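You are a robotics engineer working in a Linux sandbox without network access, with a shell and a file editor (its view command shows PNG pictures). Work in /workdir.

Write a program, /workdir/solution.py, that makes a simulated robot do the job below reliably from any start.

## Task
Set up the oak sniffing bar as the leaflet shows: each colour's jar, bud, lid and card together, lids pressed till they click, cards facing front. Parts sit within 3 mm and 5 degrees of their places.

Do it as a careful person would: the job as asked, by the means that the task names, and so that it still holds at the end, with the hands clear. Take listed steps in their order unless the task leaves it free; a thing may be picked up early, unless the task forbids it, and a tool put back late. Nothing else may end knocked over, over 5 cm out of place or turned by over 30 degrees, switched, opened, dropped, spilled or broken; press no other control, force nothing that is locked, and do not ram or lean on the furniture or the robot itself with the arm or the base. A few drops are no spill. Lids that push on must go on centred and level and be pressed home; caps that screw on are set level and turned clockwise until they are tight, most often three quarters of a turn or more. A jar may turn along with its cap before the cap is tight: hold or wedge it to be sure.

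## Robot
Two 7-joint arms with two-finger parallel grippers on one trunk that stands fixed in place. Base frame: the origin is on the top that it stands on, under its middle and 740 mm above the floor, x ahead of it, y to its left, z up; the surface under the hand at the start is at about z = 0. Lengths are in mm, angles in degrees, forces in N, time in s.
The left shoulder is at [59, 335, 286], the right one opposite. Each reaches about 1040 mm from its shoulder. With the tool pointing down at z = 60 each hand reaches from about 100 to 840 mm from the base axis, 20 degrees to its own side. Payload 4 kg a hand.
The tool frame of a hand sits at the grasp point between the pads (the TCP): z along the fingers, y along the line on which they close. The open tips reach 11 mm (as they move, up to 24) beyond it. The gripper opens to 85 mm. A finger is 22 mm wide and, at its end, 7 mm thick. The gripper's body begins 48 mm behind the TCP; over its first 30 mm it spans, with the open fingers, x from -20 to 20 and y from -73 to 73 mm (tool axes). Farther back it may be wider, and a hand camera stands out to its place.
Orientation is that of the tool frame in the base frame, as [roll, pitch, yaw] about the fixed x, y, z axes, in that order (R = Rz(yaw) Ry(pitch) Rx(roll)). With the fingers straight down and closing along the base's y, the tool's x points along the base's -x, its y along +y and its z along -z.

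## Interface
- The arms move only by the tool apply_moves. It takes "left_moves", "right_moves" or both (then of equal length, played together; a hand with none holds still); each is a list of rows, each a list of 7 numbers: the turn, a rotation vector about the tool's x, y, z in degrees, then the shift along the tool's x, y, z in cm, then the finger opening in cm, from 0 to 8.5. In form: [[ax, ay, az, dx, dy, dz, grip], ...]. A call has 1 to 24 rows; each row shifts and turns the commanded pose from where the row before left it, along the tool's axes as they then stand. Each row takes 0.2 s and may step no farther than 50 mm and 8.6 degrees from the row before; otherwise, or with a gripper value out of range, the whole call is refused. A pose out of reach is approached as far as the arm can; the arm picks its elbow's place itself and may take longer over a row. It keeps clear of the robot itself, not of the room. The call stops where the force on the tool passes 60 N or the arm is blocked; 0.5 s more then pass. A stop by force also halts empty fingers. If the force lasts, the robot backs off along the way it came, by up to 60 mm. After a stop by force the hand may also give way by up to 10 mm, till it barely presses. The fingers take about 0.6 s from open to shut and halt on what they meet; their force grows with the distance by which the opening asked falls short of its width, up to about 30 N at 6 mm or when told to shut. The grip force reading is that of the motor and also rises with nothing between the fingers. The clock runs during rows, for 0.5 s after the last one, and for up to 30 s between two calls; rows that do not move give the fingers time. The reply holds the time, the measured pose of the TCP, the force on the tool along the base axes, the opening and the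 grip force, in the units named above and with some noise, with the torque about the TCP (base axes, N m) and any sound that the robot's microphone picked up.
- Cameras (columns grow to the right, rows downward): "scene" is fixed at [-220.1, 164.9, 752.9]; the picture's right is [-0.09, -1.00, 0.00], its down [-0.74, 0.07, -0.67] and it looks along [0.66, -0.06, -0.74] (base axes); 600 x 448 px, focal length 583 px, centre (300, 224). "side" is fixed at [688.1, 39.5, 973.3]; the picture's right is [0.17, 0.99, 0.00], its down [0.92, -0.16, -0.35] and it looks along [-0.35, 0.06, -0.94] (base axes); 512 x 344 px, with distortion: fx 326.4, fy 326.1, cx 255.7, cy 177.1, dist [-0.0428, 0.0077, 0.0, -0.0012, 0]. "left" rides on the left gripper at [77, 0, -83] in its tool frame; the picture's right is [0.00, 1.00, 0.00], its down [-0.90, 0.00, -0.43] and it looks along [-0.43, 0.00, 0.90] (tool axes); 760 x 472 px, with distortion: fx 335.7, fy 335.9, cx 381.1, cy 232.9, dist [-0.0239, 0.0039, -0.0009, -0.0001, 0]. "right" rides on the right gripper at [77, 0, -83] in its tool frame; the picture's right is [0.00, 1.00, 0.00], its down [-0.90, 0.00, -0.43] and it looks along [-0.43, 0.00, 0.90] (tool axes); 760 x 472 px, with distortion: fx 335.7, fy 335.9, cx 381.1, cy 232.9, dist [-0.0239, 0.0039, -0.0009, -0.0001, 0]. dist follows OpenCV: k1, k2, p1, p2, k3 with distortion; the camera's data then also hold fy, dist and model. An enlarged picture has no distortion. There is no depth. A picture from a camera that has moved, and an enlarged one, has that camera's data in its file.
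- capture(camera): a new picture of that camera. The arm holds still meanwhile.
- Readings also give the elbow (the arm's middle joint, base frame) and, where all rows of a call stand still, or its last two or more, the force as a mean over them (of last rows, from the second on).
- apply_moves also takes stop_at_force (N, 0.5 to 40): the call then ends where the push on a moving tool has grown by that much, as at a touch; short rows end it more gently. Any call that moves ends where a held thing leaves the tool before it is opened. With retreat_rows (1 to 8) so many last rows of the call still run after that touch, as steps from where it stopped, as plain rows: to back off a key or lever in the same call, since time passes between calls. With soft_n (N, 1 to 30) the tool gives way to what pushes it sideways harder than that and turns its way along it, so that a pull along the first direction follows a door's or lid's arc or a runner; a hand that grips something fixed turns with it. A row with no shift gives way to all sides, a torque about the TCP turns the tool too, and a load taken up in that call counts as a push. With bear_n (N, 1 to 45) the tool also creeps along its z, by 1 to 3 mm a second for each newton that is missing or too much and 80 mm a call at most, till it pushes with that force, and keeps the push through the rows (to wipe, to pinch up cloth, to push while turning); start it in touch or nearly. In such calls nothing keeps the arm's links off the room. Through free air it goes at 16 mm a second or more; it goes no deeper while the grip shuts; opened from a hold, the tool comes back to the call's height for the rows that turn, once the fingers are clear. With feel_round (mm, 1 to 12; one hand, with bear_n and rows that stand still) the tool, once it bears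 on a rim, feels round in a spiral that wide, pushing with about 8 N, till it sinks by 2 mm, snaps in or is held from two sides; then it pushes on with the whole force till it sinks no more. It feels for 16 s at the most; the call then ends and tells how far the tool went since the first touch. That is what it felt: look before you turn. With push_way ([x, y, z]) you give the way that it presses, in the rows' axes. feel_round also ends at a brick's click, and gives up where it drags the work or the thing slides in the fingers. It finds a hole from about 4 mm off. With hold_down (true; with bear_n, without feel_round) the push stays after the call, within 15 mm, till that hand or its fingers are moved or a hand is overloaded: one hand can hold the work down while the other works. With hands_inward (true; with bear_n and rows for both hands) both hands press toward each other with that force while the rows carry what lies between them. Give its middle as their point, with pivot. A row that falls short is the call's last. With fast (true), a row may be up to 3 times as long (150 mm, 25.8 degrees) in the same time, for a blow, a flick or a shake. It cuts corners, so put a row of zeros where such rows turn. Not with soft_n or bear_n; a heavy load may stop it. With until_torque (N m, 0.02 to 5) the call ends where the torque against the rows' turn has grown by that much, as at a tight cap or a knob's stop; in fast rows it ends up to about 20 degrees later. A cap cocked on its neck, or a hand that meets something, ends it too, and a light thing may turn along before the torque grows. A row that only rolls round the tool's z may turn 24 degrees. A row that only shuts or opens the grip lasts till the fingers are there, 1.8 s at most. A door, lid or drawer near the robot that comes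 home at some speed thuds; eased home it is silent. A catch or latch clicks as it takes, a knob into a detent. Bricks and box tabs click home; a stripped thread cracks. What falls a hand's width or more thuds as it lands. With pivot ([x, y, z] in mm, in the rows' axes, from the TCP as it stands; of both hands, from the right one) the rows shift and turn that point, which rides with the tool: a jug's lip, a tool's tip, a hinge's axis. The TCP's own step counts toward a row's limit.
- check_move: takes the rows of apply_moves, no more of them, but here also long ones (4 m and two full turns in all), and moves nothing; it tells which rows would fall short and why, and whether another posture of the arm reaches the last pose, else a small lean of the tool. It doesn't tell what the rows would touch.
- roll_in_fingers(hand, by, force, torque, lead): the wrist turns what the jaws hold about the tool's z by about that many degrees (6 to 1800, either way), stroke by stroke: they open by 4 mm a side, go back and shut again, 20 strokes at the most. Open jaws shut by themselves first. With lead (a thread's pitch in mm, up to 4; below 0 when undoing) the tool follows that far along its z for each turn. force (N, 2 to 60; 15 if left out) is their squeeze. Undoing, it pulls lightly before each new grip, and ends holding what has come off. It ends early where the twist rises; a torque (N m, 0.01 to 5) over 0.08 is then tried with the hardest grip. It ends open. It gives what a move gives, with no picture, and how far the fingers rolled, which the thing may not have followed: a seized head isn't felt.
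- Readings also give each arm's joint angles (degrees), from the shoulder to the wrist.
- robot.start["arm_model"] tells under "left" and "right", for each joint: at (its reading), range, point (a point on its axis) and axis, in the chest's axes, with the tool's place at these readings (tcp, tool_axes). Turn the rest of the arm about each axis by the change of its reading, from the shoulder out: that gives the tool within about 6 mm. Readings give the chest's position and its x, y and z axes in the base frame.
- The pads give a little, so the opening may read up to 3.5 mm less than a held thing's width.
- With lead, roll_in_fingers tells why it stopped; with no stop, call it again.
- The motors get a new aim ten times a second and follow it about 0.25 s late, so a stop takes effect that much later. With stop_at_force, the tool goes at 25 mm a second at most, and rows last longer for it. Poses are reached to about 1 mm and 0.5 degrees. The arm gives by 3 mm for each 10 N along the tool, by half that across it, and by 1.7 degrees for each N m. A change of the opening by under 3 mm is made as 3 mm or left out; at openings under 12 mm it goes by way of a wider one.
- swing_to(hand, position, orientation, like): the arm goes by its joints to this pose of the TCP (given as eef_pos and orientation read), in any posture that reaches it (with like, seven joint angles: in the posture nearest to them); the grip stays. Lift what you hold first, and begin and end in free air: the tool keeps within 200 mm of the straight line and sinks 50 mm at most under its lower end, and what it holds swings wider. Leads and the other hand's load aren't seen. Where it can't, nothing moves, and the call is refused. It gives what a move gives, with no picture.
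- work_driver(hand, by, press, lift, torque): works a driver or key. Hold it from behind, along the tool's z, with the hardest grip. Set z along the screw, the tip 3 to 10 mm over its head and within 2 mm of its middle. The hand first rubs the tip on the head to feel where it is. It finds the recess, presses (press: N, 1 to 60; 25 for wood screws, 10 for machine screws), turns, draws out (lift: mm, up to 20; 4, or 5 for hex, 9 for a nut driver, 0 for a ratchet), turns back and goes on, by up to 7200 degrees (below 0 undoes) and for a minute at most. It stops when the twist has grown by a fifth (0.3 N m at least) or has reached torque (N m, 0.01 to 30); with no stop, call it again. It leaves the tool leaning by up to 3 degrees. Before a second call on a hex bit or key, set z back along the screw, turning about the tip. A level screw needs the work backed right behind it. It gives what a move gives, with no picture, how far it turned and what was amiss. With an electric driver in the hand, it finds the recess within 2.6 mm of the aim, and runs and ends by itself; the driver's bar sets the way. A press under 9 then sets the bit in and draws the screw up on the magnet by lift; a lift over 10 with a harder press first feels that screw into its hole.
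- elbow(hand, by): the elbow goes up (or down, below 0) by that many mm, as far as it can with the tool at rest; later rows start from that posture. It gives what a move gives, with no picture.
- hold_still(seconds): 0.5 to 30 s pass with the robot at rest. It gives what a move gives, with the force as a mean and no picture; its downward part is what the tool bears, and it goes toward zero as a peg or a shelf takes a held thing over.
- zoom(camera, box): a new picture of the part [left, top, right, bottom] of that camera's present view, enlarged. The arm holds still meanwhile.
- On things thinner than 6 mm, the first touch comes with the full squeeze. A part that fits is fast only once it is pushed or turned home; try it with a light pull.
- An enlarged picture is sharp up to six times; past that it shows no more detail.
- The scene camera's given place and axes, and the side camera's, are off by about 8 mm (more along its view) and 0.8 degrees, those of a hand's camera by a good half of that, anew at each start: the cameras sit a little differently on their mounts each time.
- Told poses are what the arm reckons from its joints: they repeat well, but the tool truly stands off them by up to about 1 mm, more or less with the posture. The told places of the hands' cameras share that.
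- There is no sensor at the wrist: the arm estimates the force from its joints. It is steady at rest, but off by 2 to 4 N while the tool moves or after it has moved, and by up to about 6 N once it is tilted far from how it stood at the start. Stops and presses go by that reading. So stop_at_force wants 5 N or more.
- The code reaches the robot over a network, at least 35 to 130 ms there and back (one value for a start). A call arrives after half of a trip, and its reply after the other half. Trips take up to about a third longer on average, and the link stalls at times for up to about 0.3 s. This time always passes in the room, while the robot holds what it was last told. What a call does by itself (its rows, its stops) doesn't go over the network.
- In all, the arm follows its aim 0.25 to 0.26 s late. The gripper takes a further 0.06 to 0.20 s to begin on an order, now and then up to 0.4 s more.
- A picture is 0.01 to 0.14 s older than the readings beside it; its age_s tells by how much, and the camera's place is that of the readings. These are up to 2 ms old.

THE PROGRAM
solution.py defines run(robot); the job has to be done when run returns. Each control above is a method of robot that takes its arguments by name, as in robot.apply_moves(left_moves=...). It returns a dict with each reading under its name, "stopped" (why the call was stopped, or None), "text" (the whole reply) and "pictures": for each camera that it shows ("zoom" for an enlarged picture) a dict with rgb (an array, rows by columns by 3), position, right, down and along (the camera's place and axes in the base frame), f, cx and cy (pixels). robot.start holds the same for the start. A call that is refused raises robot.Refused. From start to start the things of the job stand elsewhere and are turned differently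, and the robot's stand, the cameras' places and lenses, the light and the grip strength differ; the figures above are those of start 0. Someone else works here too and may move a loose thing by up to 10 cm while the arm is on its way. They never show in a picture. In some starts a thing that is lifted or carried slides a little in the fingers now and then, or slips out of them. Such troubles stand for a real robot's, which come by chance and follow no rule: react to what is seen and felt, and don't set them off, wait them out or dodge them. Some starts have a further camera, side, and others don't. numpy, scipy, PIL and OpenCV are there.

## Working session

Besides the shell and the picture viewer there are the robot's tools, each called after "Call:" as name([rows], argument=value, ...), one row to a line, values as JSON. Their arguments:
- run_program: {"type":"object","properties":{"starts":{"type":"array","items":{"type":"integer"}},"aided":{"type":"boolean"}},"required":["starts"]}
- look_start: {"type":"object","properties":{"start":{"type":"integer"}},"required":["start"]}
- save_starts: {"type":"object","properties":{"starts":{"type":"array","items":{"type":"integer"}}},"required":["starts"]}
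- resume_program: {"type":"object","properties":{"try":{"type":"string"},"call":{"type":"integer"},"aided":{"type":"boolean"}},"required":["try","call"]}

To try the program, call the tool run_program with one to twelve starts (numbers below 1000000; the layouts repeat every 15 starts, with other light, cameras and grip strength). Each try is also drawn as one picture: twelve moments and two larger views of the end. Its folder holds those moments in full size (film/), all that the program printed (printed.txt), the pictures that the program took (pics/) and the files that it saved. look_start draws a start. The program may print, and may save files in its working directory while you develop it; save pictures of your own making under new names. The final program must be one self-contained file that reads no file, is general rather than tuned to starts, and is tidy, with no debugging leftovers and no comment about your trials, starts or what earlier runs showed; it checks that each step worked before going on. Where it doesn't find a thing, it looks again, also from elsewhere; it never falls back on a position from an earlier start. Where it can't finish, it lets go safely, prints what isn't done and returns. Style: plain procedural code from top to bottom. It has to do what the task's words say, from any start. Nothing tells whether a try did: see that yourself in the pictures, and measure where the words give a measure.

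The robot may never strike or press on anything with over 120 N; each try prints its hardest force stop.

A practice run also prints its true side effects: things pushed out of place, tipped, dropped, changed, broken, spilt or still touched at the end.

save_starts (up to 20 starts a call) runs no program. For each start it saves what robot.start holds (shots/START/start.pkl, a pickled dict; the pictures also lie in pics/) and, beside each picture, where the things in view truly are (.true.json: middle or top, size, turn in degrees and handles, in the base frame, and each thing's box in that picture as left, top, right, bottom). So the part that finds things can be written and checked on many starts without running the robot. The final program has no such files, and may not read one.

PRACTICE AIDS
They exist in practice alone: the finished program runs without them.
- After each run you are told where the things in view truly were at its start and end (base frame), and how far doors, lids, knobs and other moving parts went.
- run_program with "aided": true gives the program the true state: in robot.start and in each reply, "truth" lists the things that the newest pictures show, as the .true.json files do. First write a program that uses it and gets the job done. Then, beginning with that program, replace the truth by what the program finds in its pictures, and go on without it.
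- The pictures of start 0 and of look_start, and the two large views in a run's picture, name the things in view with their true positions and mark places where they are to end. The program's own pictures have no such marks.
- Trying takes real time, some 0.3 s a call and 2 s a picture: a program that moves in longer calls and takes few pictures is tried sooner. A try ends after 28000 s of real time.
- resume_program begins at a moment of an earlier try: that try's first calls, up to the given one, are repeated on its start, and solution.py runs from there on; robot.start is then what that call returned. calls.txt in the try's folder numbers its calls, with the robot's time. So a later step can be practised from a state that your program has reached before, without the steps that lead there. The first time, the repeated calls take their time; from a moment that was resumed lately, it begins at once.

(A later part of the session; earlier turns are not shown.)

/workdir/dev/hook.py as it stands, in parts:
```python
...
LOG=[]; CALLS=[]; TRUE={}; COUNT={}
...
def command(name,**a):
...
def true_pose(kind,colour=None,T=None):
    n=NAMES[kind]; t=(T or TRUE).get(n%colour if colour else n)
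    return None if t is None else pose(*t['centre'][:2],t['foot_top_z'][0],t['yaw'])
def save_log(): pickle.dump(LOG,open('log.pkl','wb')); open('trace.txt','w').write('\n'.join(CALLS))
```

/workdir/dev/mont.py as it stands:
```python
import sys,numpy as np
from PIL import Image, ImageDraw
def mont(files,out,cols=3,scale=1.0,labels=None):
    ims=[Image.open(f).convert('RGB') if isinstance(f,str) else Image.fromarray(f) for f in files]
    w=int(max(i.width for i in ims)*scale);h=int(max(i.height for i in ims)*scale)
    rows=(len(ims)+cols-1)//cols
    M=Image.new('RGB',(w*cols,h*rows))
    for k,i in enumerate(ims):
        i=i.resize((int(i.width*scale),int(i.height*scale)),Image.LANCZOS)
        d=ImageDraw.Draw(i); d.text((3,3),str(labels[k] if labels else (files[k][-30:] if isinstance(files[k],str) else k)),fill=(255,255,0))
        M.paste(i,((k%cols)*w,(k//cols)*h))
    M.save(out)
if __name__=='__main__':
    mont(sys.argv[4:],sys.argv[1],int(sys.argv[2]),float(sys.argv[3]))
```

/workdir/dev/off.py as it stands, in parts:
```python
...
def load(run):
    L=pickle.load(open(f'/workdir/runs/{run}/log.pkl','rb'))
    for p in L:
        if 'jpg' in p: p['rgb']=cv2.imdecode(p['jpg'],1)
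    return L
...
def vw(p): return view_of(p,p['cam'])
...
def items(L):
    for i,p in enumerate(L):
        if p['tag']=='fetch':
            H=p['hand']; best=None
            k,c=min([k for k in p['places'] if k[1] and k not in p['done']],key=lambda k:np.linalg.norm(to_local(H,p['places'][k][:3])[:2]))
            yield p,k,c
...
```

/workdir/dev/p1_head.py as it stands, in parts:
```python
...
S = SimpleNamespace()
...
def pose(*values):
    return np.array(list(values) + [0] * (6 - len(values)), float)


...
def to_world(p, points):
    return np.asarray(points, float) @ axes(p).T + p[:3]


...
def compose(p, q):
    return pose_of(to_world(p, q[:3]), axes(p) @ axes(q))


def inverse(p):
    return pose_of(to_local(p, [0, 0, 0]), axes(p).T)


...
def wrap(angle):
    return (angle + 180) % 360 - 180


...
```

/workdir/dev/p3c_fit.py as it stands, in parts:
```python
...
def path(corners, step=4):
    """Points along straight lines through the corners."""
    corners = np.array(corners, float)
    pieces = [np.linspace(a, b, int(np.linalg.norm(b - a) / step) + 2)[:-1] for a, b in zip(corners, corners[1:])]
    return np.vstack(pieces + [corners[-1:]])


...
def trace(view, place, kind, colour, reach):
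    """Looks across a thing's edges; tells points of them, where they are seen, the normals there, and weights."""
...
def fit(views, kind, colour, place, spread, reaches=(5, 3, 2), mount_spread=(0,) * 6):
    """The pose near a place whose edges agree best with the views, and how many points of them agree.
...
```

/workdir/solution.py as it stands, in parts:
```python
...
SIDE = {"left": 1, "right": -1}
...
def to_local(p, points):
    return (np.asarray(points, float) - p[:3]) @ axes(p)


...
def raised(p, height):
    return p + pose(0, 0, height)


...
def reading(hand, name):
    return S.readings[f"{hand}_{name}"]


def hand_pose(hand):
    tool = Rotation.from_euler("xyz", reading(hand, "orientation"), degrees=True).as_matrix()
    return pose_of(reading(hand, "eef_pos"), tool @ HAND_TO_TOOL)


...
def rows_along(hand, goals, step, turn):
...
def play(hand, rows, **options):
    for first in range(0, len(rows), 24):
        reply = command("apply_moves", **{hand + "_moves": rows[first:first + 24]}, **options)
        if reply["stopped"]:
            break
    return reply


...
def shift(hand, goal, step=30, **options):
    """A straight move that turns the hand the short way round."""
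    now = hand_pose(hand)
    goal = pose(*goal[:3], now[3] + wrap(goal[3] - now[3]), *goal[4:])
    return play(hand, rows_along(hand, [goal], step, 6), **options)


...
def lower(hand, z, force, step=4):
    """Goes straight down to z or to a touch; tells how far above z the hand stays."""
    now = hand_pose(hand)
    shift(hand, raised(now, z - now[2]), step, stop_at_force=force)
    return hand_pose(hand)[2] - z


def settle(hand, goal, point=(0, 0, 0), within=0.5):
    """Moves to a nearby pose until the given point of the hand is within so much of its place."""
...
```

```bash
cd /workdir && cat > /tmp/lean.py <<'EOF'
exec(open('dev/off.py').read())
def lean(p,base):
    v=vw(p); best=None
    for t in np.arange(-5,5.1,1.):
        q=compose(base,pose(0,0,0,0,0,t))
        tr=trace(v,q,'card','green',4); n=tr[3].sum()
        if best is None or n>best[0]: best=n,q
    q,n=fit([v],'card','green',best[1],(1,1,0,1,0,2),(6,4,3,2))
    r=compose(inverse(base),q)
    return to_world(r,(0,0,0))[1],-r[5],wrap(r[3]),n
if __name__=='__main__':
    L=load(sys.argv[1]); S.mount=pickle.load(open('runs/031_start3/mount.pkl','rb')) if os.path.exists('runs/031_start3/mount.pkl') else None
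    if S.mount is None:
        L0=pickle.load(open('runs/031_start3/log.pkl','rb')); S.mount={'right':[p for p in L0 if p['cam']=='right'][-1]['mount'],'left':pose()}
    base=pose(297.77,49.13,15,116.6-180)
    S.places={};S.done=set()
    last=None
    for p in L:
        i=p['tag'].split()[0]
        if i!=last: print(); print(i,end=': '); last=i
        f,t,y,n=lean(p,base)
        print('%s[%.2f %.2f y%.1f]'%(p['tag'].split()[1][:2],f,t,y),end=' ')
EOF
python /tmp/lean.py 051_start3
```

```text
0: he[0.87 0.21 y-0.3] fr[-0.60 -2.75 y2.7] nu[0.94 1.37 y-0.5] op[-0.16 4.69 y-0.3] wa[-0.11 4.67 y-0.2] wa[-0.14 4.69 y-0.3] 
1: he[0.75 0.19 y-0.2] fr[-0.44 -2.76 y2.7] nu[-0.18 4.58 y-0.3] op[0.18 4.75 y-0.2] wa[0.16 4.76 y-0.2] wa[0.17 4.76 y-0.2] 
2: he[0.98 0.01 y-0.3] fr[-0.65 -2.73 y2.7] nu[-0.11 4.79 y-0.3] op[-0.16 4.77 y-0.2] wa[-0.16 4.80 y-0.3] wa[-0.22 4.81 y-0.2] 
3: he[0.77 0.14 y-0.3] fr[-0.51 -2.64 y2.7] nu[0.16 3.90 y-0.3] op[0.04 4.74 y-0.3] wa[0.02 4.75 y-0.3] wa[0.05 4.73 y-0.3] 
4: he[1.04 0.25 y-0.4] fr[-0.29 -2.90 y2.4] nu[0.16 4.00 y-0.3] op[0.05 4.74 y-0.2] wa[-0.02 4.75 y-0.2] wa[0.05 4.73 y-0.2] 
5: he[0.93 -0.06 y-0.3] fr[-0.71 -2.78 y2.6] nu[0.18 4.44 y-0.3] op[0.16 4.44 y-0.3] wa[0.17 4.44 y-0.3] wa[0.15 4.45 y-0.3] 
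6: he[0.94 0.02 y-0.4] fr[-0.46 -2.83 y2.7] nu[0.23 3.84 y-0.3] op[-0.21 4.74 y-0.2] wa[-0.17 4.72 y-0.3] wa[-0.21 4.74 y-0.3] 
7: he[0.95 -0.03 y-0.0] fr[-0.79 -2.71 y2.5] nu[-0.11 4.80 y-0.3] op[-0.16 4.81 y-0.2] wa[-0.20 4.82 y-0.2] wa[-0.22 4.84 y-0.2] 
8: he[1.10 -0.04 y-0.5] fr[-0.61 -2.78 y2.7] nu[0.26 4.70 y-0.4] op[-0.07 4.75 y-0.3] wa[-0.09 4.76 y-0.3] wa[-0.05 4.74 y-0.3] 
9: he[1.20 -0.09 y-0.3] fr[-0.45 -2.55 y2.0] nu[0.34 4.04 y-0.4] op[0.15 4.11 y-0.2] wa[0.16 4.10 y-0.3] wa[0.17 4.10 y-0.3] 
10: he[1.14 -0.03 y-0.3] fr[-1.03 -2.44 y3.1] nu[0.22 4.75 y-0.4] op[0.18 4.71 y-0.3] wa[0.29 4.70 y-0.3] wa[0.24 4.72 y-0.3] 
11: he[0.95 0.05 y-0.2] fr[-0.71 -2.59 y2.9] nu[0.28 4.73 y-0.4] op[0.19 4.74 y-0.3] wa[0.22 4.72 y-0.3] wa[0.18 4.74 y-0.3] 
```

```bash
cd /workdir && cat > dev/x4.py <<'EOF'

def run(robot):
    S.robot,S.readings,S.clicks=robot,robot.start,0
    S.opening={'right':0,'left':85}; S.load=dict.fromkeys(SIDE); S.places={}; S.done=set(); S.active=h='right'; S.mount=dict.fromkeys(SIDE,pose())
    def go(*os):
        S.opening[h]=os[-1]; r=play(h,[[0]*6+[o/10] for o in os for _ in range(3)])
        return reading(h,'finger_gap')
    def T(tag=''):
        S.tag=tag; r=command('capture',camera=h); LOG[-1]['clock']=S.readings['clock']; t=TRUE['green name card']
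        return '%.0f/%d'%(to_local(true_pose('bar'),t['centre'])[1]-42,t['tilt'])
    H=hand_pose(h)*(1,1,1,1,0,0); rng=np.random.default_rng(1)
    G=compose(H,pose(0,-.7)); settle(h,G,within=.3); lower(h,H[2]-22.5,8,3)
    Z=hand_pose(h); Z=pose(*G[:2],Z[2]+.3,G[3]-.3); foot=compose(Z,pose(0,0,-112.6,180)); print(Z)
    for i in range(90):
        x,y,yaw,tilt,pitch=rng.uniform((-1,-.8,-1.2,-.7,-.7),(1,.8,1.2,1.5,.7)); z=[-1,.3,1.3][i%3]; two=(i//3)%2
        goal=compose(compose(foot,pose(x,y,0,yaw,pitch,-tilt)),pose(0,0,112.6,180))
        play(h,rows_along(h,[raised(hand_pose(h),3)]+[p+pose(0,0,0,360*round((hand_pose(h)[3]-p[3])/360)) for p in(raised(goal,3),raised(goal,z),raised(goal,z))],3,3))
        F=to_local(foot*(0,0,0,1,0,0),reading(h,'ft_force')); a=T('%d held'%i)
        go(*([4.2,4.2,24] if two else [24])); command('hold_still',seconds=3); b=T('%d open'%i)
        print(i,np.round([x,y,yaw,tilt,pitch,z,two],2),F.round(0),a,b,file=open('res.txt','a'))
        shift(h,Z,3); go(0)
    save_log()
EOF
cat dev/p[1-4]*.py dev/hook.py dev/x4.py > solution.py
```

```text
(no output)
```

Call:
resume_program(try="031_start3", call=394, aided=true)

```text
start 3: the program ran to its end; ended at 1447 s after 636 calls; force stops 0; side effects: sb bud purple broken; sb card green is still touched; picture: runs/052_start3/film.png
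truly, at the start (base frame, mm): oak jar bar middle [302.0, -53.0, 14.0], turned -64.0 degrees; green sniffing jar middle [-6.0, 116.0, 26.0], turned -29.0 degrees; green bud middle [336.0, -415.0, 14.0], turned 14.0 degrees; green name card middle [528.0, -175.0, 63.0], turned -9.0 degrees; orange sniffing jar middle [136.0, 130.0, 26.0], turned -39.0 degrees; orange bud middle [297.0, -327.0, 14.0], turned 28.0 degrees; orange name card middle [534.0, -138.0, 63.0], turned -9.0 degrees; purple sniffing jar middle [93.0, -53.0, 26.0], turned -45.0 degrees; purple bud middle [316.0, -371.0, 14.0], turned 42.0 degrees; purple name card middle [522.0, -213.0, 63.0], turned -9.0 degrees; green lens lid middle [297.0, 169.0, 8.0], turned -51.0 degrees; orange lens lid middle [53.0, 188.0, 8.0], turned -53.0 degrees; purple lens lid middle [150.0, 260.0, 8.0], turned -56.0 degrees; leaflet middle [509.0, 195.0, 133.0], turned -49.0 degrees; card holder middle [528.0, -177.0, 13.0], turned -9.0 degrees; sample tray middle [316.0, -371.0, 4.0], turned -66.0 degrees
truly, at the end (base frame, mm): oak jar bar middle [303.0, -53.0, 14.0], turned -64.0 degrees; green sniffing jar middle [253.0, 29.0, 41.0], turned -62.0 degrees; green bud middle [253.0, 29.0, 45.0], turned 118.0 degrees; green name card middle [298.0, 51.0, 73.0], turned -64.0 degrees; orange sniffing jar middle [295.0, -56.0, 41.0], turned -102.0 degrees; orange bud middle [299.0, -56.0, 45.0], turned 115.0 degrees; orange name card middle [534.0, -138.0, 63.0], turned -9.0 degrees; purple sniffing jar middle [338.0, -142.0, 41.0], turned -108.0 degrees; purple name card middle [522.0, -213.0, 63.0], turned -9.0 degrees; green lens lid middle [253.0, 29.0, 69.0], turned -55.0 degrees; orange lens lid middle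 [295.0, -56.0, 69.0], turned -56.0 degrees; purple lens lid middle [338.0, -142.0, 69.0], turned -120.0 degrees; leaflet middle [509.0, 195.0, 133.0], turned -49.0 degrees; card holder middle [528.0, -176.0, 13.0], turned -9.0 degrees; sample tray middle [316.0, -371.0, 4.0], turned -66.0 degrees
[298.13  49.31 126.5  116.3    0.     0.  ]
```

```bash
cd /workdir && cat > /tmp/b.py <<'EOF'
exec(open('/tmp/lean.py').read().split("if __name__")[0])
import re
run=sys.argv[1]
L=load(run)
L0=pickle.load(open('runs/031_start3/log.pkl','rb')); S.mount={'right':[p for p in L0 if p['cam']=='right'][-1]['mount'],'left':pose()}
base=pose(297.77,49.13,15,116.6-180); S.places={};S.done=set()
R=open(f'runs/{run}/res.txt').read().strip().split('\n')
for i,l in enumerate(R):
    a=lean(L[2*i],base); b=lean(L[2*i+1],base)
    t=int(l.split('/')[-1])
    print(re.sub(' +',' ',l),'held %.2f %.2f y%.1f'%a[:3],'-> %.2f %.2f y%.1f'%b[:3] if t<5 else '','***' if t<4 else '')
EOF
python /tmp/b.py 052_start3
```

```text
0 [ 0.02 0.72 -0.85 1.39 -0.26 -1. 0. ] [-0. -4. 5.] 1/2 4/5 held 0.29 2.21 y-0.6  
1 [-0.15 0.52 -0.22 0.51 -0.66 0.3 0. ] [ 1. -2. -1.] 0/1 4/5 held 0.73 1.10 y-0.5  
2 [ 0.51 0.06 -0.41 1.03 -0.28 1.3 0. ] [-1. -2. -2.] 1/1 4/5 held 0.56 1.41 y-0.5  
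3 [-0.09 -0.59 -0.23 -0.25 -0.33 -1. 1. ] [ 0. -0. 2.] -0/0 -4/5 held 0.99 0.12 y-0.8  
4 [ 0.5 -0.35 -0.04 1.46 0.65 0.3 1. ] [ 1. 1. -0.] 1/2 4/5 held 0.66 1.71 y-0.6  
5 [ 0.45 0.07 -0.54 -0.35 0.66 1.3 1. ] [-0. 1. 0.] -0/0 4/5 held 0.93 -0.15 y-1.1  
6 [ 0.03 -0.61 0.3 1.01 0.16 -1. 0. ] [-2. -1. 3.] -0/1 4/5 held 0.85 1.17 y-0.3  
7 [ 0.83 -0.74 0.07 0.31 -0.61 0.3 0. ] [ 0. 0. -1.] -0/0 -4/5 held 0.96 0.17 y-0.3  
8 [ 0.28 0.56 0.22 -0.13 0.48 1.3 0. ] [-1. -2. 2.] -0/1 -4/5 held 0.96 0.47 y-0.2  
9 [ 0.02 0.02 0.61 -0.37 0.45 -1. 1. ] [ 1. -1. 3.] -1/0 4/5 held 1.36 -0.17 y-0.3  
10 [ 0.37 0.46 -0.74 1.07 -0.43 0.3 1. ] [ 0. -3. 2.] 1/2 4/5 held 0.45 1.87 y-0.8  
11 [-0.84 0.57 0.87 1.23 -0.04 1.3 1. ] [ 3. -2. 2.] 1/2 4/5 held 0.54 1.88 y0.2  
12 [-0.45 -0.79 0.35 0.88 0.47 -1. 0. ] [ 3. -1. 2.] 0/1 4/5 held 0.89 0.73 y-0.5  
13 [-0.44 -0.46 0.33 1.07 0.65 0.3 0. ] [3. 0. 2.] 0/1 2/2 held 1.00 1.20 y-0.3 -> 0.62 2.12 y-0.6 ***
14 [-0.7 -0.03 0.95 0.23 0.13 1.3 0. ] [3. 1. 2.] -0/0 4/5 held 0.95 0.38 y0.3  
15 [-0.95 0.28 1.01 1.12 0.54 -1. 1. ] [ 0. -3. 3.] 0/2 0/2 held 0.79 1.61 y-0.0 -> 0.76 1.83 y-0.0 ***
16 [ 0.32 -0.41 0.64 -0.23 0.46 0.3 1. ] [-0. 0. -0.] -1/0 4/5 held 1.08 -0.35 y0.0  
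17 [-0.87 0.52 -0.81 0.13 -0.26 1.3 1. ] [ 3. -2. -1.] -0/1 4/5 held 0.98 0.50 y-0.9  
18 [ 0.38 -0.51 -0.25 -0.69 -0.33 -1. 0. ] [ 1. -1. 2.] -1/0 4/5 held 1.08 -0.52 y-1.1  
19 [-0.16 -0.63 0.32 0.14 0.32 0.3 0. ] [ 1. 0. -1.] -0/1 4/5 held 0.96 0.30 y-0.0  
20 [ 0.31 -0.11 0.88 0.69 0.43 1.3 0. ] [ 0. -1. -0.] -0/1 4/5 held 1.13 0.89 y-0.0  
21 [-0.32 0.07 -0.73 1.49 -0.36 -1. 1. ] [ 1. -4. 7.] 1/2 1/2 held 0.47 1.82 y-0.6 -> 0.63 1.66 y-0.9 ***
22 [-0.49 -0.68 -0.58 0.98 0.28 0.3 1. ] [ 2. -1. -3.] 0/1 1/2 held 0.85 0.96 y-0.9 -> 1.09 1.86 y-0.4 ***
23 [-0.74 -0.2 -0.19 0.76 -0.06 1.3 1. ] [ 2. -2. 0.] 1/1 4/5 held 0.79 1.19 y-0.7  
24 [ 0.17 0.54 0.54 0.1 -0.07 -1. 0. ] [-0. -1. 1.] -0/0 -4/5 held 0.90 0.40 y0.1  
25 [-0.26 -0.62 -0.71 -0.08 -0.26 0.3 0. ] [ 2. -2. -1.] -1/0 -4/5 held 1.01 -0.12 y-1.1  
26 [-0.37 0.12 1.13 1. 0.41 1.3 0. ] [ 1. -1. -1.] 0/1 4/5 held 0.52 1.25 y0.3  
27 [ 0.52 0.16 1. 0.82 0. -1. 1. ] [ 0. -2. 0.] 1/1 4/5 held 0.80 1.20 y-0.1  
28 [-0.85 -0.02 -0.69 -0.41 0.01 0.3 1. ] [ 1. 0. -0.] -1/0 -1/0 held 1.11 -0.14 y-1.0 -> 0.99 0.12 y-0.9 ***
29 [ 0.57 -0.33 0.65 0.46 -0.49 1.3 1. ] [ 0. -1. -1.] 0/1 4/5 held 0.99 0.55 y0.0  
30 [ 0.93 -0.16 -0.49 1.16 -0.53 -1. 0. ] [ 2. -2. 2.] -0/1 4/5 held 0.90 1.25 y-1.0  
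31 [ 0.47 -0.5 -0.26 -0.19 0.48 0.3 0. ] [-0. -1. 1.] -0/1 -4/5 held 0.93 -0.14 y-0.9  
32 [-0.22 0.76 0.3 0.83 0.03 1.3 0. ] [ 2. -2. -1.] 1/1 4/5 held 1.12 1.34 y-0.3  
33 [-0.38 -0.17 1.06 -0.26 0.68 -1. 1. ] [ 1. -4. 3.] -1/0 -5/5 held 1.21 -0.02 y0.2  
34 [ 0.52 -0.22 0.34 0.14 -0.17 0.3 1. ] [ 2. -2. 3.] 0/0 -5/5 held 1.12 0.37 y-0.4  
35 [ 0.01 -0.77 -0.02 1.44 -0.3 1.3 1. ] [ 1. -1. -1.] 1/2 0/1 held 0.64 1.23 y-0.7 -> 0.79 1.39 y-0.8 ***
36 [ 0.5 -0.09 -0.7 1.29 -0.68 -1. 0. ] [ 3. -1. 5.] 1/2 4/5 held 0.70 1.50 y-0.8  
37 [-0.39 0.8 -0.57 1.17 0.15 0.3 0. ] [ 2. -3. -0.] 1/2 4/5 held 0.84 1.70 y-0.9  
38 [ 0.61 0.21 -0.33 0.97 -0.66 1.3 0. ] [ 1. -2. -3.] 0/1 1/1 held 1.00 1.24 y-0.5 -> 0.81 1.63 y-0.7 ***
39 [-0.11 -0.21 -0.06 -0.42 -0.39 -1. 1. ] [-0. 0. 2.] -0/0 4/5 held 1.24 -0.32 y-0.5  
40 [ 0.12 -0.18 0.7 0.63 0.51 0.3 1. ] [1. 0. 1.] 0/1 0/1 held 0.86 0.75 y0.0 -> 0.88 1.09 y0.0 ***
41 [ 0.46 0.16 -0.51 1.02 -0.35 1.3 1. ] [ 0. -1. -1.] 0/1 4/5 held 0.61 1.40 y-0.9  
42 [-0.85 0.74 0.1 1. 0.04 -1. 0. ] [-0. -3. 1.] 1/1 4/5 held 1.10 1.32 y-0.4  
43 [ 0.22 -0.75 -0.75 0.78 0.1 0.3 0. ] [ 2. 0. -2.] 0/1 -1/0 held 1.00 0.77 y-1.1 -> 0.74 0.27 y-0.4 ***
44 [-0.68 0.72 -0.83 0.42 -0.5 1.3 0. ] [-0. -2. -0.] 1/1 4/5 held 0.90 0.96 y-0.9  
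45 [ 0.43 -0.36 -0.88 -0.6 -0.46 -1. 1. ] [ 1. -3. 1.] -1/1 -0/0 held 1.19 -0.54 y-0.9 -> 1.17 0.06 y-0.9 ***
46 [-0.62 0.06 -0.12 1.41 0.64 0.3 1. ] [-1. -1. 2.] 1/2 4/5 held 0.99 1.59 y-0.8  
47 [ 0.59 0.27 0.83 1.37 -0.67 1.3 1. ] [-1. -0. -1.] 1/1 4/5 held 0.54 1.62 y-0.0  
48 [-0.76 -0.22 -0.98 0.62 -0.34 -1. 0. ] [ 3. -2. 3.] -0/1 4/5 held 0.87 0.62 y-1.0  
49 [-0.47 -0.34 -0.97 0.93 0.21 0.3 0. ] [ 2. -1. 0.] 0/1 -0/0 held 1.12 0.83 y-1.1 -> 0.87 0.24 y-0.4 ***
50 [ 0.21 -0.75 -0.17 0.81 -0.48 1.3 0. ] [ 1. -0. -1.] -0/1 -4/5 held 0.94 0.66 y-0.6  
51 [-0.23 -0.77 -1. -0.22 -0.12 -1. 1. ] [ 2. -0. 1.] -0/0 4/5 held 1.20 -0.25 y-1.2  
52 [-0.07 0.62 -0.44 -0.65 0.46 0.3 1. ] [ 2. -1. 1.] -0/0 0/1 held 1.14 -0.16 y-1.0 -> 0.75 1.34 y-0.5 ***
53 [-0.88 -0.65 1.11 0.96 -0.23 1.3 1. ] [ 4. -1. 1.] 1/1 4/5 held 0.81 1.21 y0.4  
54 [-0.74 -0.18 -0.39 1.22 -0.11 -1. 0. ] [-0. -0. 4.] 1/1 1/1 held 0.83 1.34 y-0.8 -> 0.92 1.46 y-0.9 ***
55 [-0.84 0.68 0.29 -0.44 -0.54 0.3 0. ] [ 2. -1. -0.] -0/1 4/5 held 1.37 -0.06 y-0.3  
56 [-0.07 -0.65 0.32 0.66 -0.66 1.3 0. ] [ 2. -0. -2.] 0/1 1/1 held 1.29 0.33 y-0.2 -> 1.08 1.62 y-0.4 ***
57 [ 0.61 0.46 1. 0.77 0.27 -1. 1. ] [ 0. -3. 2.] 1/1 4/5 held 0.69 1.10 y0.1  
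58 [-0.67 -0.76 -1.04 1.42 0.2 0.3 1. ] [1. 0. 1.] 1/1 4/5 held 0.71 1.43 y-0.8  
59 [ 0.89 -0.24 0.61 -0.56 -0.47 1.3 1. ] [-1. -0. -1.] -1/1 -4/5 held 1.18 -0.35 y-0.1  
60 [-0.45 0.08 0.14 0.4 -0.11 -1. 0. ] [ 2. -1. 2.] 0/1 1/1 held 1.09 0.61 y-0.7 -> 1.04 1.09 y-0.6 ***
61 [ 0.15 0.75 -0.1 1.14 -0.62 0.3 0. ] [-2. -2. -2.] 1/1 4/5 held 0.96 1.55 y-0.5  
62 [-0.23 0.1 0.29 -0.15 -0.14 1.3 0. ] [-0. -1. -1.] 0/0 4/5 held 1.10 0.14 y-0.0  
63 [ 0.89 0.24 0.2 -0.56 -0.63 -1. 1. ] [ 1. -1. 2.] -0/1 -4/5 held 1.10 -0.08 y-0.3  
64 [-0.58 -0.58 1.16 -0.69 -0.19 0.3 1. ] [ 1. -1. -2.] -1/1 -5/5 held 1.14 -0.55 y0.2  
65 [-0.88 0.22 -1.09 -0.55 -0.59 1.3 1. ] [ 3. -2. 1.] -0/1 -4/5 held 0.99 -0.25 y-1.0  
66 [-0.46 0.12 0.73 -0.11 -0.3 -1. 0. ] [-1. -2. 3.] -0/0 -5/5 held 1.00 -0.09 y0.2  
67 [ 0.65 0.39 -0.9 1.07 0.46 0.3 0. ] [ 0. -2. 3.] 1/1 4/5 held 0.69 1.55 y-0.9  
68 [-0.64 0.2 -0.73 -0.16 -0.01 1.3 0. ] [ 0. -1. 0.] -1/0 -1/0 held 1.00 -0.16 y-0.9 -> 0.87 0.12 y-1.0 ***
69 [ 0.04 -0.03 0.1 -0.23 0.39 -1. 1. ] [-0. -1. 2.] -1/0 3/5 held 1.45 0.17 y-0.6  
70 [-0.44 0.66 0.04 -0.03 -0.46 0.3 1. ] [ 2. -2. 3.] -0/0 3/5 held 1.24 0.43 y-0.3  
71 [-0.03 -0.2 0.3 0.4 -0.65 1.3 1. ] [ 0. -1. 1.] -0/1 -5/5 held 1.05 0.31 y-0.3  
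72 [ 0.67 -0.72 0.79 1.09 0.59 -1. 0. ] [ 0. -0. 3.] -0/1 -0/1 held 0.94 1.19 y-0.0 -> 0.76 1.42 y-0.1 ***
73 [ 0.33 -0.54 -0.14 0.27 0.19 0.3 0. ] [ 1. -1. -1.] -1/0 -5/5 held 1.48 0.12 y-0.8  
74 [-0.24 0.28 -0.71 0.08 0.06 1.3 0. ] [ 2. -0. -1.] -1/0 0/2 held 0.86 0.05 y-1.0 -> 0.92 1.93 y-0.3 ***
75 [-0.14 -0.6 1.12 0.82 0.47 -1. 1. ] [1. 0. 2.] -0/1 3/5 held 1.05 0.96 y0.0  
76 [-0.29 0.71 0.75 1.45 -0.42 0.3 1. ] [ 1. -2. -1.] 1/2 3/5 held 0.84 2.12 y-0.2  
77 [-0.05 -0.18 0.27 -0.15 -0.56 1.3 1. ] [ 0. -2. -0.] -1/1 3/5 held 1.31 -0.06 y-0.3  
78 [-0.05 0.22 -0.28 1.47 -0.13 -1. 0. ] [ 1. -4. 4.] 0/2 3/5 held 0.91 1.93 y-0.8  
79 [-0.4 0.5 -0.08 -0.1 -0.3 0.3 0. ] [ 1. -3. 2.] -1/1 0/1 held 1.13 0.25 y-0.6 -> 0.75 1.52 y-0.4 ***
80 [ 0.89 0.74 0.35 -0.09 0.3 1.3 0. ] [-1. -1. -0.] -1/1 -0/1 held 1.16 0.57 y-0.1 -> 1.14 1.31 y-0.5 ***
81 [-0.57 -0.28 0.1 0.18 -0.21 -1. 1. ] [3. 0. 3.] -0/0 -6/5 held 1.38 0.31 y-0.3  
82 [ 0.95 -0.53 0.27 -0.62 -0.57 0.3 1. ] [ 1. -1. 0.] -2/1 3/5 held 1.46 -0.71 y-0.2  
83 [-0.58 0.79 0.54 1.21 -0.63 1.3 1. ] [ 2. -3. 2.] -0/1 3/5 held 1.11 1.54 y-0.4  
84 [ 0.36 -0.1 -0.2 0.86 -0.27 -1. 0. ] [ 2. -4. 3.] -0/1 -5/5 held 1.00 0.81 y-0.8  
85 [ 0.03 -0.38 -0.26 0.47 -0.48 0.3 0. ] [ 1. -1. 0.] -0/1 -0/1 held 1.30 0.40 y-0.7 -> 1.34 1.04 y-0.7 ***
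86 [-0.45 -0.13 -0.07 1.06 0.2 1.3 0. ] [ 4. -1. 0.] -0/1 1/2 held 1.21 1.12 y-0.4 -> 1.14 1.75 y-0.5 ***
87 [ 0.12 0.59 -0.73 -0.47 -0.15 -1. 1. ] [ 3. -1. 2.] -1/0 3/5 held 1.14 0.18 y-1.0  
88 [-0.73 0.09 0.18 -0.41 0.3 0.3 1. ] [ 3. -1. 1.] -1/1 -5/5 held 1.34 -0.34 y-0.4  
89 [ 0.11 -0.12 1. 1.18 -0.39 1.3 1. ] [ 1. -2. 0.] -0/1 0/2 held 0.69 1.16 y-0.1 -> 0.67 2.20 y-0.5 ***
```

```bash
cd /workdir && cat > dev/x4.py <<'EOF'

def run(robot):
    S.robot,S.readings,S.clicks=robot,robot.start,0
    S.opening={'right':0,'left':85}; S.load=dict.fromkeys(SIDE); S.places={}; S.done=set(); S.active=h='right'; S.mount=dict.fromkeys(SIDE,pose())
    def go(*os):
        S.opening[h]=os[-1]; r=play(h,[[0]*6+[o/10] for o in os for _ in range(3)])
        return reading(h,'finger_gap')
    H=hand_pose(h)*(1,1,1,1,0,0); rng=np.random.default_rng(1); P=[]
    G=compose(H,pose(0,-.7)); settle(h,G,within=.3); lower(h,H[2]-22.5,8,3)
    Z=hand_pose(h); Z=pose(*G[:2],Z[2]+.3,G[3]-.3); foot=compose(Z,pose(0,0,-112.6,180)); print(Z)
    for i in range(14):
        x,y,yaw,tilt,pitch=0,0,0,.9,0; z=.3
        goal=compose(compose(foot,pose(x,y,0,yaw,pitch,-tilt)),pose(0,0,112.6,180))
        play(h,rows_along(h,[raised(hand_pose(h),3)]+[p+pose(0,0,0,360*round((hand_pose(h)[3]-p[3])/360)) for p in(raised(goal,3),raised(goal,z),raised(goal,z))],3,3))
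        R=[robot.capture(camera=h)]
        robot.apply_moves(right_moves=[[0,0,0,0,0,.002,2.4]])
        R+=[robot.capture(camera=h) for _ in range(9)]
        robot.hold_still(seconds=4); R+=[robot.capture(camera=h)]
        for r in R:
            p=r['pictures'][h]; p.update(cam=h,tag=i,t=r['clock']-p['age_s']-R[0]['clock'],gap=r['right_finger_gap']); p['jpg']=cv2.imencode('.jpg',p.pop('rgb'),[cv2.IMWRITE_JPEG_QUALITY,97,cv2.IMWRITE_JPEG_SAMPLING_FACTOR,cv2.IMWRITE_JPEG_SAMPLING_FACTOR_444])[1]; LOG.append(p)
        S.readings=r; S.opening[h]=24
        shift(h,Z,3); go(0)
    save_log()
EOF
cat dev/p[1-4]*.py dev/hook.py dev/x4.py > solution.py
cat > /tmp/c.py <<'EOF'
exec(open('/tmp/lean.py').read().split("if __name__")[0])
run=sys.argv[1]
L=load(run)
L0=pickle.load(open('runs/031_start3/log.pkl','rb')); S.mount={'right':[p for p in L0 if p['cam']=='right'][-1]['mount'],'left':pose()}
base=pose(297.77,49.13,15,116.6-180); S.places={};S.done=set(); last=None
for p in L:
    if p['tag']!=last: print(); last=p['tag']; print(last,end=': ')
    a=lean(p,base); print('%.2fs:%.2f'%(p['t'],a[1]),end=' ')
EOF
```

```text
(no output)
```

Call:
resume_program(try="031_start3", call=394)

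```text
start 3: the program crashed; ended at 561 s after 20 calls; force stops 0; side effects: sb bud purple broken; picture: runs/053_start3/film.png
truly, at the start (base frame, mm): oak jar bar middle [302.0, -53.0, 14.0], turned -64.0 degrees; green sniffing jar middle [-6.0, 116.0, 26.0], turned -29.0 degrees; green bud middle [336.0, -415.0, 14.0], turned 14.0 degrees; green name card middle [528.0, -175.0, 63.0], turned -9.0 degrees; orange sniffing jar middle [136.0, 130.0, 26.0], turned -39.0 degrees; orange bud middle [297.0, -327.0, 14.0], turned 28.0 degrees; orange name card middle [534.0, -138.0, 63.0], turned -9.0 degrees; purple sniffing jar middle [93.0, -53.0, 26.0], turned -45.0 degrees; purple bud middle [316.0, -371.0, 14.0], turned 42.0 degrees; purple name card middle [522.0, -213.0, 63.0], turned -9.0 degrees; green lens lid middle [297.0, 169.0, 8.0], turned -51.0 degrees; orange lens lid middle [53.0, 188.0, 8.0], turned -53.0 degrees; purple lens lid middle [150.0, 260.0, 8.0], turned -56.0 degrees; leaflet middle [509.0, 195.0, 133.0], turned -49.0 degrees; card holder middle [528.0, -177.0, 13.0], turned -9.0 degrees; sample tray middle [316.0, -371.0, 4.0], turned -66.0 degrees
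truly, at the end (base frame, mm): oak jar bar middle [302.0, -53.0, 14.0], turned -64.0 degrees; green sniffing jar middle [253.0, 29.0, 41.0], turned -62.0 degrees; green bud middle [253.0, 29.0, 45.0], turned 118.0 degrees; green name card middle [299.0, 52.0, 73.0], turned -64.0 degrees; orange sniffing jar middle [295.0, -56.0, 41.0], turned -102.0 degrees; orange bud middle [299.0, -56.0, 45.0], turned 115.0 degrees; orange name card middle [534.0, -138.0, 63.0], turned -9.0 degrees; purple sniffing jar middle [338.0, -142.0, 41.0], turned -108.0 degrees; purple name card middle [522.0, -213.0, 63.0], turned -9.0 degrees; green lens lid middle [253.0, 29.0, 69.0], turned -55.0 degrees; orange lens lid middle [295.0, -56.0, 69.0], turned -56.0 degrees; purple lens lid middle [338.0, -142.0, 69.0], turned -120.0 degrees; leaflet middle [509.0, 195.0, 133.0], turned -49.0 degrees; card holder middle [528.0, -176.0, 13.0], turned -9.0 degrees; sample tray middle [316.0, -371.0, 4.0], turned -66.0 degrees
[298.13  49.31 126.5  116.3    0.     0.  ]
Traceback (most recent call last):
  File "solution.py", line 1023, in run
    p=r['pictures'][h]; p.update(cam=h,tag=i,t=r['clock']-p['age_s']-R[0]['clock'],gap=r['right_finger_gap']); p['jpg']=cv2.imencode('.jpg',p.pop('rgb'),[cv2.IMWRITE_JPEG_QUALITY,97,cv2.IMWRITE_JPEG_SAMPLING_FACTOR,cv2.IMWRITE_JPEG_SAMPLING_FACTOR_444])[1]; LOG.append(p)
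                                               ~^^^^^^^^^
KeyError: 'clock'
```

```bash
cd /workdir && python /tmp/c.py 053_start3
```

```text
Traceback (most recent call last):
  File "/tmp/c.py", line 3, in <module>
    L=load(run)
  File "<string>", line 6, in load
FileNotFoundError: [Errno 2] No such file or directory: '/workdir/runs/053_start3/log.pkl'
```

```bash
cd /workdir && python - <<'EOF'
s=open('dev/x4.py').read()
s=s.replace("        robot.apply_moves(right_moves=[[0,0,0,0,0,.002,2.4]])","        t0=robot.apply_moves(right_moves=[[0,0,0,0,0,.002,2.4]])['clock']")
s=s.replace("robot.hold_still(seconds=4); R+=","S.readings=robot.hold_still(seconds=4); dt=(S.readings['clock']-t0-4)/10; R+=")
s=s.replace("for r in R:","for j,r in enumerate(R):").replace("t=r['clock']-p['age_s']-R[0]['clock'],gap=r['right_finger_gap']","t=j*dt-p['age_s']").replace("S.readings=r; ","")
open('dev/x4.py','w').write(s)
EOF
cat dev/p[1-4]*.py dev/hook.py dev/x4.py > solution.py
```

```text
(no output)
```

Call:
resume_program(try="031_start3", call=394)

```text
start 3: the program ran to its end; ended at 703 s after 230 calls; force stops 0; side effects: sb bud purple broken; sb card green is still touched; picture: runs/054_start3/film.png
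truly, at the start (base frame, mm): oak jar bar middle [302.0, -53.0, 14.0], turned -64.0 degrees; green sniffing jar middle [-6.0, 116.0, 26.0], turned -29.0 degrees; green bud middle [336.0, -415.0, 14.0], turned 14.0 degrees; green name card middle [528.0, -175.0, 63.0], turned -9.0 degrees; orange sniffing jar middle [136.0, 130.0, 26.0], turned -39.0 degrees; orange bud middle [297.0, -327.0, 14.0], turned 28.0 degrees; orange name card middle [534.0, -138.0, 63.0], turned -9.0 degrees; purple sniffing jar middle [93.0, -53.0, 26.0], turned -45.0 degrees; purple bud middle [316.0, -371.0, 14.0], turned 42.0 degrees; purple name card middle [522.0, -213.0, 63.0], turned -9.0 degrees; green lens lid middle [297.0, 169.0, 8.0], turned -51.0 degrees; orange lens lid middle [53.0, 188.0, 8.0], turned -53.0 degrees; purple lens lid middle [150.0, 260.0, 8.0], turned -56.0 degrees; leaflet middle [509.0, 195.0, 133.0], turned -49.0 degrees; card holder middle [528.0, -177.0, 13.0], turned -9.0 degrees; sample tray middle [316.0, -371.0, 4.0], turned -66.0 degrees
truly, at the end (base frame, mm): oak jar bar middle [302.0, -53.0, 14.0], turned -64.0 degrees; green sniffing jar middle [253.0, 29.0, 41.0], turned -62.0 degrees; green bud middle [253.0, 29.0, 45.0], turned 118.0 degrees; green name card middle [298.0, 51.0, 73.0], turned -64.0 degrees; orange sniffing jar middle [295.0, -56.0, 41.0], turned -102.0 degrees; orange bud middle [299.0, -56.0, 45.0], turned 115.0 degrees; orange name card middle [534.0, -138.0, 63.0], turned -9.0 degrees; purple sniffing jar middle [338.0, -142.0, 41.0], turned -108.0 degrees; purple name card middle [522.0, -213.0, 63.0], turned -9.0 degrees; green lens lid middle [253.0, 29.0, 69.0], turned -55.0 degrees; orange lens lid middle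 [295.0, -56.0, 69.0], turned -56.0 degrees; purple lens lid middle [338.0, -142.0, 69.0], turned -120.0 degrees; leaflet middle [509.0, 195.0, 133.0], turned -49.0 degrees; card holder middle [528.0, -176.0, 13.0], turned -9.0 degrees; sample tray middle [316.0, -371.0, 4.0], turned -66.0 degrees
[298.13  49.31 126.5  116.3    0.     0.  ]
```

```bash
cd /workdir && python /tmp/c.py 054_start3
```

```text
0: -0.05s:1.20 0.11s:1.44 0.27s:1.38 0.40s:1.38 0.55s:1.38 0.71s:1.37 0.86s:1.38 1.01s:1.37 1.16s:1.37 1.31s:1.36 1.45s:1.39 
1: -0.03s:1.45 0.10s:1.59 0.26s:1.60 0.41s:1.59 0.56s:1.61 0.71s:1.60 0.85s:1.61 1.01s:1.61 1.16s:1.60 1.31s:1.58 1.45s:1.61 
2: -0.03s:1.07 0.11s:1.50 0.26s:1.50 0.41s:1.49 0.56s:1.49 0.71s:1.48 0.85s:1.48 1.00s:1.49 1.15s:1.48 1.31s:1.47 1.45s:1.49 
3: -0.03s:1.30 0.10s:4.77 0.25s:4.75 0.40s:4.73 0.55s:4.75 0.73s:4.75 0.88s:4.75 1.00s:4.74 1.18s:4.74 1.33s:4.76 1.46s:4.73 
4: -0.02s:1.14 0.09s:4.75 0.23s:4.73 0.38s:4.73 0.52s:4.74 0.65s:4.72 0.79s:4.74 0.94s:4.74 1.09s:4.74 1.23s:4.73 1.36s:4.73 
5: -0.04s:1.43 0.13s:1.53 0.29s:1.53 0.44s:1.55 0.60s:1.53 0.76s:1.52 0.91s:1.54 1.08s:1.54 1.25s:1.53 1.41s:1.53 1.55s:1.52 
6: -0.04s:0.89 0.12s:1.78 0.27s:1.78 0.42s:1.77 0.57s:1.77 0.72s:1.77 0.85s:1.77 1.00s:1.77 1.16s:1.77 1.30s:1.77 1.47s:1.75 
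7: -0.04s:1.40 0.11s:1.41 0.23s:1.41 0.37s:1.40 0.52s:1.40 0.66s:1.42 0.81s:1.40 0.93s:1.41 1.08s:1.40 1.22s:1.39 1.38s:1.40 
8: -0.05s:1.42 0.12s:1.61 0.27s:1.61 0.42s:1.62 0.57s:1.63 0.72s:1.62 0.86s:1.62 1.02s:1.62 1.17s:1.63 1.32s:1.62 1.46s:1.62 
9: -0.04s:0.82 0.13s:1.21 0.29s:1.19 0.43s:1.19 0.60s:1.24 0.75s:1.25 0.92s:1.25 1.08s:1.24 1.24s:1.23 1.40s:1.23 1.57s:1.23 
10: -0.04s:1.33 0.15s:4.71 0.32s:4.70 0.48s:4.70 0.66s:4.71 0.82s:4.70 1.00s:4.69 1.16s:4.72 1.34s:4.69 1.50s:4.69 1.66s:4.70 
11: -0.04s:1.62 0.11s:2.37 0.25s:2.38 0.40s:2.39 0.55s:2.40 0.70s:2.42 0.86s:2.43 1.00s:2.43 1.15s:2.44 1.30s:2.43 1.47s:2.43 
12: -0.03s:1.09 0.11s:1.53 0.29s:1.53 0.43s:1.52 0.61s:1.56 0.77s:1.55 0.92s:1.49 1.09s:1.48 1.25s:1.56 1.41s:1.55 1.55s:1.56 
13: -0.04s:1.29 0.10s:4.68 0.25s:4.70 0.40s:4.71 0.55s:4.69 0.70s:4.70 0.85s:4.71 1.00s:4.69 1.16s:4.69 1.31s:4.69 1.45s:4.70 
```

```bash
cd /workdir && cat > dev/x4.py <<'EOF'

def run(robot):
    S.robot,S.readings,S.clicks=robot,robot.start,0
    S.opening={'right':0,'left':85}; S.load=dict.fromkeys(SIDE); S.places={}; S.done=set(); S.active=h='right'; S.mount=dict.fromkeys(SIDE,pose())
    def go(*os):
        S.opening[h]=os[-1]; r=play(h,[[0]*6+[o/10] for o in os for _ in range(3)])
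        return reading(h,'finger_gap')
    def T(tag=''):
        S.tag=tag; r=command('capture',camera=h); LOG[-1]['clock']=S.readings['clock']; t=TRUE['green name card']
        return '%.0f/%d'%(to_local(true_pose('bar'),t['centre'])[1]-42,t['tilt'])
    H=hand_pose(h)*(1,1,1,1,0,0); rng=np.random.default_rng(2)
    G=compose(H,pose(0,-.7)); settle(h,G,within=.3); lower(h,H[2]-22.5,8,3)
    Z=hand_pose(h); Z=pose(*G[:2],Z[2]+.3,G[3]-.3); foot=compose(Z,pose(0,0,-112.6,180)); print(Z)
    for i in range(120):
        x,y,yaw,tilt,pitch=rng.uniform((0,-.5,-.3,.3,0),(0,.3,.3,1.4,0)); z=rng.uniform(-.4,.8); two=i%4
        goal=compose(compose(foot,pose(x,y,0,yaw,pitch,-tilt)),pose(0,0,112.6,180))
        play(h,rows_along(h,[raised(hand_pose(h),3)]+[p+pose(0,0,0,360*round((hand_pose(h)[3]-p[3])/360)) for p in(raised(goal,3),raised(goal,z),raised(goal,z))],3,3))
        F=to_local(foot*(0,0,0,1,0,0),reading(h,'ft_force')); a=T('%d held'%i)
        if two==0: go(24)
        elif two==1: play(h,[[0,0,0,0,0,.002,2.4]])
        elif two==2: play(h,[[0,0,0,0,0,.002,4.4]])
        else: go(1.9); play(h,[[0,0,0,0,0,.002,2.4]])
        S.opening[h]=24; command('hold_still',seconds=1); b=T('%d open'%i)
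        print(i,np.round([x,y,yaw,tilt,pitch,z,two],2),F.round(0),a,b,file=open('res.txt','a'))
        shift(h,Z,3); go(0)
    save_log()
EOF
cat dev/p[1-4]*.py dev/hook.py dev/x4.py > solution.py
```

```text
(no output)
```

Call:
resume_program(try="031_start3", call=394, aided=true)

```text
start 3: the program ran to its end; ended at 1445 s after 876 calls; force stops 0; side effects: sb bud purple broken; sb card green is still touched; picture: runs/055_start3/film.png
truly, at the start (base frame, mm): oak jar bar middle [302.0, -53.0, 14.0], turned -64.0 degrees; green sniffing jar middle [-6.0, 116.0, 26.0], turned -29.0 degrees; green bud middle [336.0, -415.0, 14.0], turned 14.0 degrees; green name card middle [528.0, -175.0, 63.0], turned -9.0 degrees; orange sniffing jar middle [136.0, 130.0, 26.0], turned -39.0 degrees; orange bud middle [297.0, -327.0, 14.0], turned 28.0 degrees; orange name card middle [534.0, -138.0, 63.0], turned -9.0 degrees; purple sniffing jar middle [93.0, -53.0, 26.0], turned -45.0 degrees; purple bud middle [316.0, -371.0, 14.0], turned 42.0 degrees; purple name card middle [522.0, -213.0, 63.0], turned -9.0 degrees; green lens lid middle [297.0, 169.0, 8.0], turned -51.0 degrees; orange lens lid middle [53.0, 188.0, 8.0], turned -53.0 degrees; purple lens lid middle [150.0, 260.0, 8.0], turned -56.0 degrees; leaflet middle [509.0, 195.0, 133.0], turned -49.0 degrees; card holder middle [528.0, -177.0, 13.0], turned -9.0 degrees; sample tray middle [316.0, -371.0, 4.0], turned -66.0 degrees
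truly, at the end (base frame, mm): oak jar bar middle [302.0, -53.0, 14.0], turned -64.0 degrees; green sniffing jar middle [253.0, 29.0, 41.0], turned -62.0 degrees; green bud middle [253.0, 29.0, 45.0], turned 118.0 degrees; green name card middle [298.0, 51.0, 73.0], turned -64.0 degrees; orange sniffing jar middle [295.0, -56.0, 41.0], turned -102.0 degrees; orange bud middle [299.0, -56.0, 45.0], turned 115.0 degrees; orange name card middle [534.0, -138.0, 63.0], turned -9.0 degrees; purple sniffing jar middle [338.0, -142.0, 41.0], turned -108.0 degrees; purple name card middle [522.0, -213.0, 63.0], turned -9.0 degrees; green lens lid middle [253.0, 29.0, 69.0], turned -55.0 degrees; orange lens lid middle [295.0, -56.0, 69.0], turned -56.0 degrees; purple lens lid middle [338.0, -142.0, 69.0], turned -120.0 degrees; leaflet middle [509.0, 195.0, 133.0], turned -49.0 degrees; card holder middle [528.0, -176.0, 13.0], turned -9.0 degrees; sample tray middle [316.0, -371.0, 4.0], turned -66.0 degrees
[298.13  49.31 126.5  116.3    0.     0.  ]
```

```bash
cd /workdir && python /tmp/b.py 055_start3 > /tmp/r55.txt; cat > /tmp/d.py <<'EOF'
import re,sys,numpy as np
rows=[]
for l in open(sys.argv[1]):
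    v=[float(x) for x in re.findall(r'\[([^\]]*)\]',l)[0].split()]
    h=[float(x) for x in re.search(r'held (\S+) (\S+) y(\S+)',l).groups()]
    rows.append(v+h+['***' in l])
R=np.array(rows); ok=R[:,-1]
print('all',ok.mean())
for k in np.unique(R[:,6]): print('kind',k,ok[R[:,6]==k].mean(),(R[:,6]==k).sum())
for n,j in dict(y=1,yaw=2,tilt=3,z=5,hfoot=7,htilt=8,hyaw=9).items():
    o=np.argsort(R[:,j]); print(n,' '.join('%.2f:%.2f'%(R[p,j].mean(),ok[p].mean()) for p in np.array_split(o,5)))
EOF
python /tmp/d.py /tmp/r55.txt
```

```text
all 0.575
kind 0.0 0.5666666666666667 30
kind 1.0 0.4666666666666667 30
kind 2.0 0.5 30
kind 3.0 0.7666666666666667 30
y -0.42:0.58 -0.29:0.50 -0.16:0.75 -0.02:0.54 0.23:0.50
yaw -0.24:0.62 -0.11:0.54 0.03:0.62 0.15:0.54 0.24:0.54
tilt 0.44:0.33 0.63:0.50 0.85:0.71 1.05:0.67 1.26:0.67
z -0.25:0.67 -0.08:0.58 0.22:0.58 0.47:0.50 0.68:0.54
hfoot 0.68:0.42 0.85:0.71 0.97:0.67 1.10:0.58 1.26:0.50
htilt 0.47:0.38 0.78:0.50 1.04:0.58 1.27:0.79 1.53:0.62
hyaw -0.83:0.75 -0.61:0.25 -0.49:0.67 -0.40:0.62 -0.29:0.58
```

```bash
cd /workdir && cat runs/031_start0/printed.txt | head -70; grep -n "check_move\|route" runs/031_start0/trace.txt | awk 'NR>20 && NR<75' | cut -c1-330
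```

```text
TROUBLE 240 jar purple no hand finds a clear way there
TROUBLE 353 jar purple no hand finds a clear way there
TROUBLE 472 jar purple no hand finds a clear way there
TROUBLE 590 jar purple no hand finds a clear way there
TROUBLE 711 jar purple no hand finds a clear way there
TROUBLE 826 jar purple no hand finds a clear way there
bud g [1 5 0] y-1 t0 l 877  g7:19.3/0.9 f0.7
bud o [-1 -4  0] y-18 t60 l 902  g2:18.8/0.9 f0.7
bud p [ -4  10 -20] y-2 t60 l 924  g1:20.7/1.3 f1.1
lid p [  1  -3 -33] y-73 t1 l 1027 REDO 
TROUBLE 1027 lid purple it is not seen in its seat
Not done: the purple lid (no view shows the lid)
TROUBLE 1072 card green no hand finds a clear way there
Not done: the green card (no view shows the card)
card o [0 4 0] y0 t5 r 1169 REDO 
card o [0 0 0] y0 t0 r 1197  
  MOVED 1223 orange name card [446.0, 41.0, 73.0] -153.0 -> [448.0, 37.0, 72.0] -153.0 5
card p [ 0 -4  0] y0 t5 r 1223 REDO 
TROUBLE 1223 card purple it is not seen in its seat
Not done: the purple card (no view shows the card)
1270 974.5grep: runs/031_start0/trace.txt: No such file or directory
```

```bash
cd /workdir && python - <<'EOF'
import re,numpy as np
rows=[]
for l in open('/tmp/r55.txt'):
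    v=[float(x) for x in re.findall(r'\[([^\]]*)\]',l)[0].split()]
    rows.append(v+['***' in l])
R=np.array(rows)
for k in range(4):
    m=(R[:,6]==k)&(R[:,3]>.75); print(k,m.sum(),R[m,-1].mean())
EOF
grep '\*\*\*' /tmp/r55.txt | sed 's/.*-> //' | awk '{print $2}' | sort -n | tr '\n' ' '
```

```text
0 18 0.6666666666666666
1 12 0.5
2 19 0.631578947368421
3 19 0.8421052631578947
-0.00 0.25 0.30 0.39 0.45 0.46 0.54 0.62 0.99 1.00 1.04 1.05 1.07 1.07 1.09 1.10 1.10 1.17 1.19 1.21 1.23 1.24 1.26 1.28 1.28 1.29 1.29 1.30 1.32 1.35 1.37 1.38 1.38 1.40 1.42 1.44 1.45 1.46 1.49 1.50 1.50 1.50 1.50 1.50 1.51 1.52 1.55 1.58 1.58 1.62 1.63 1.68 1.68 1.69 1.70 1.74 1.74 1.75 1.77 1.78 1.82 1.87 1.88 1.99 2.01 2.07 2.09 2.25 2.40 
```

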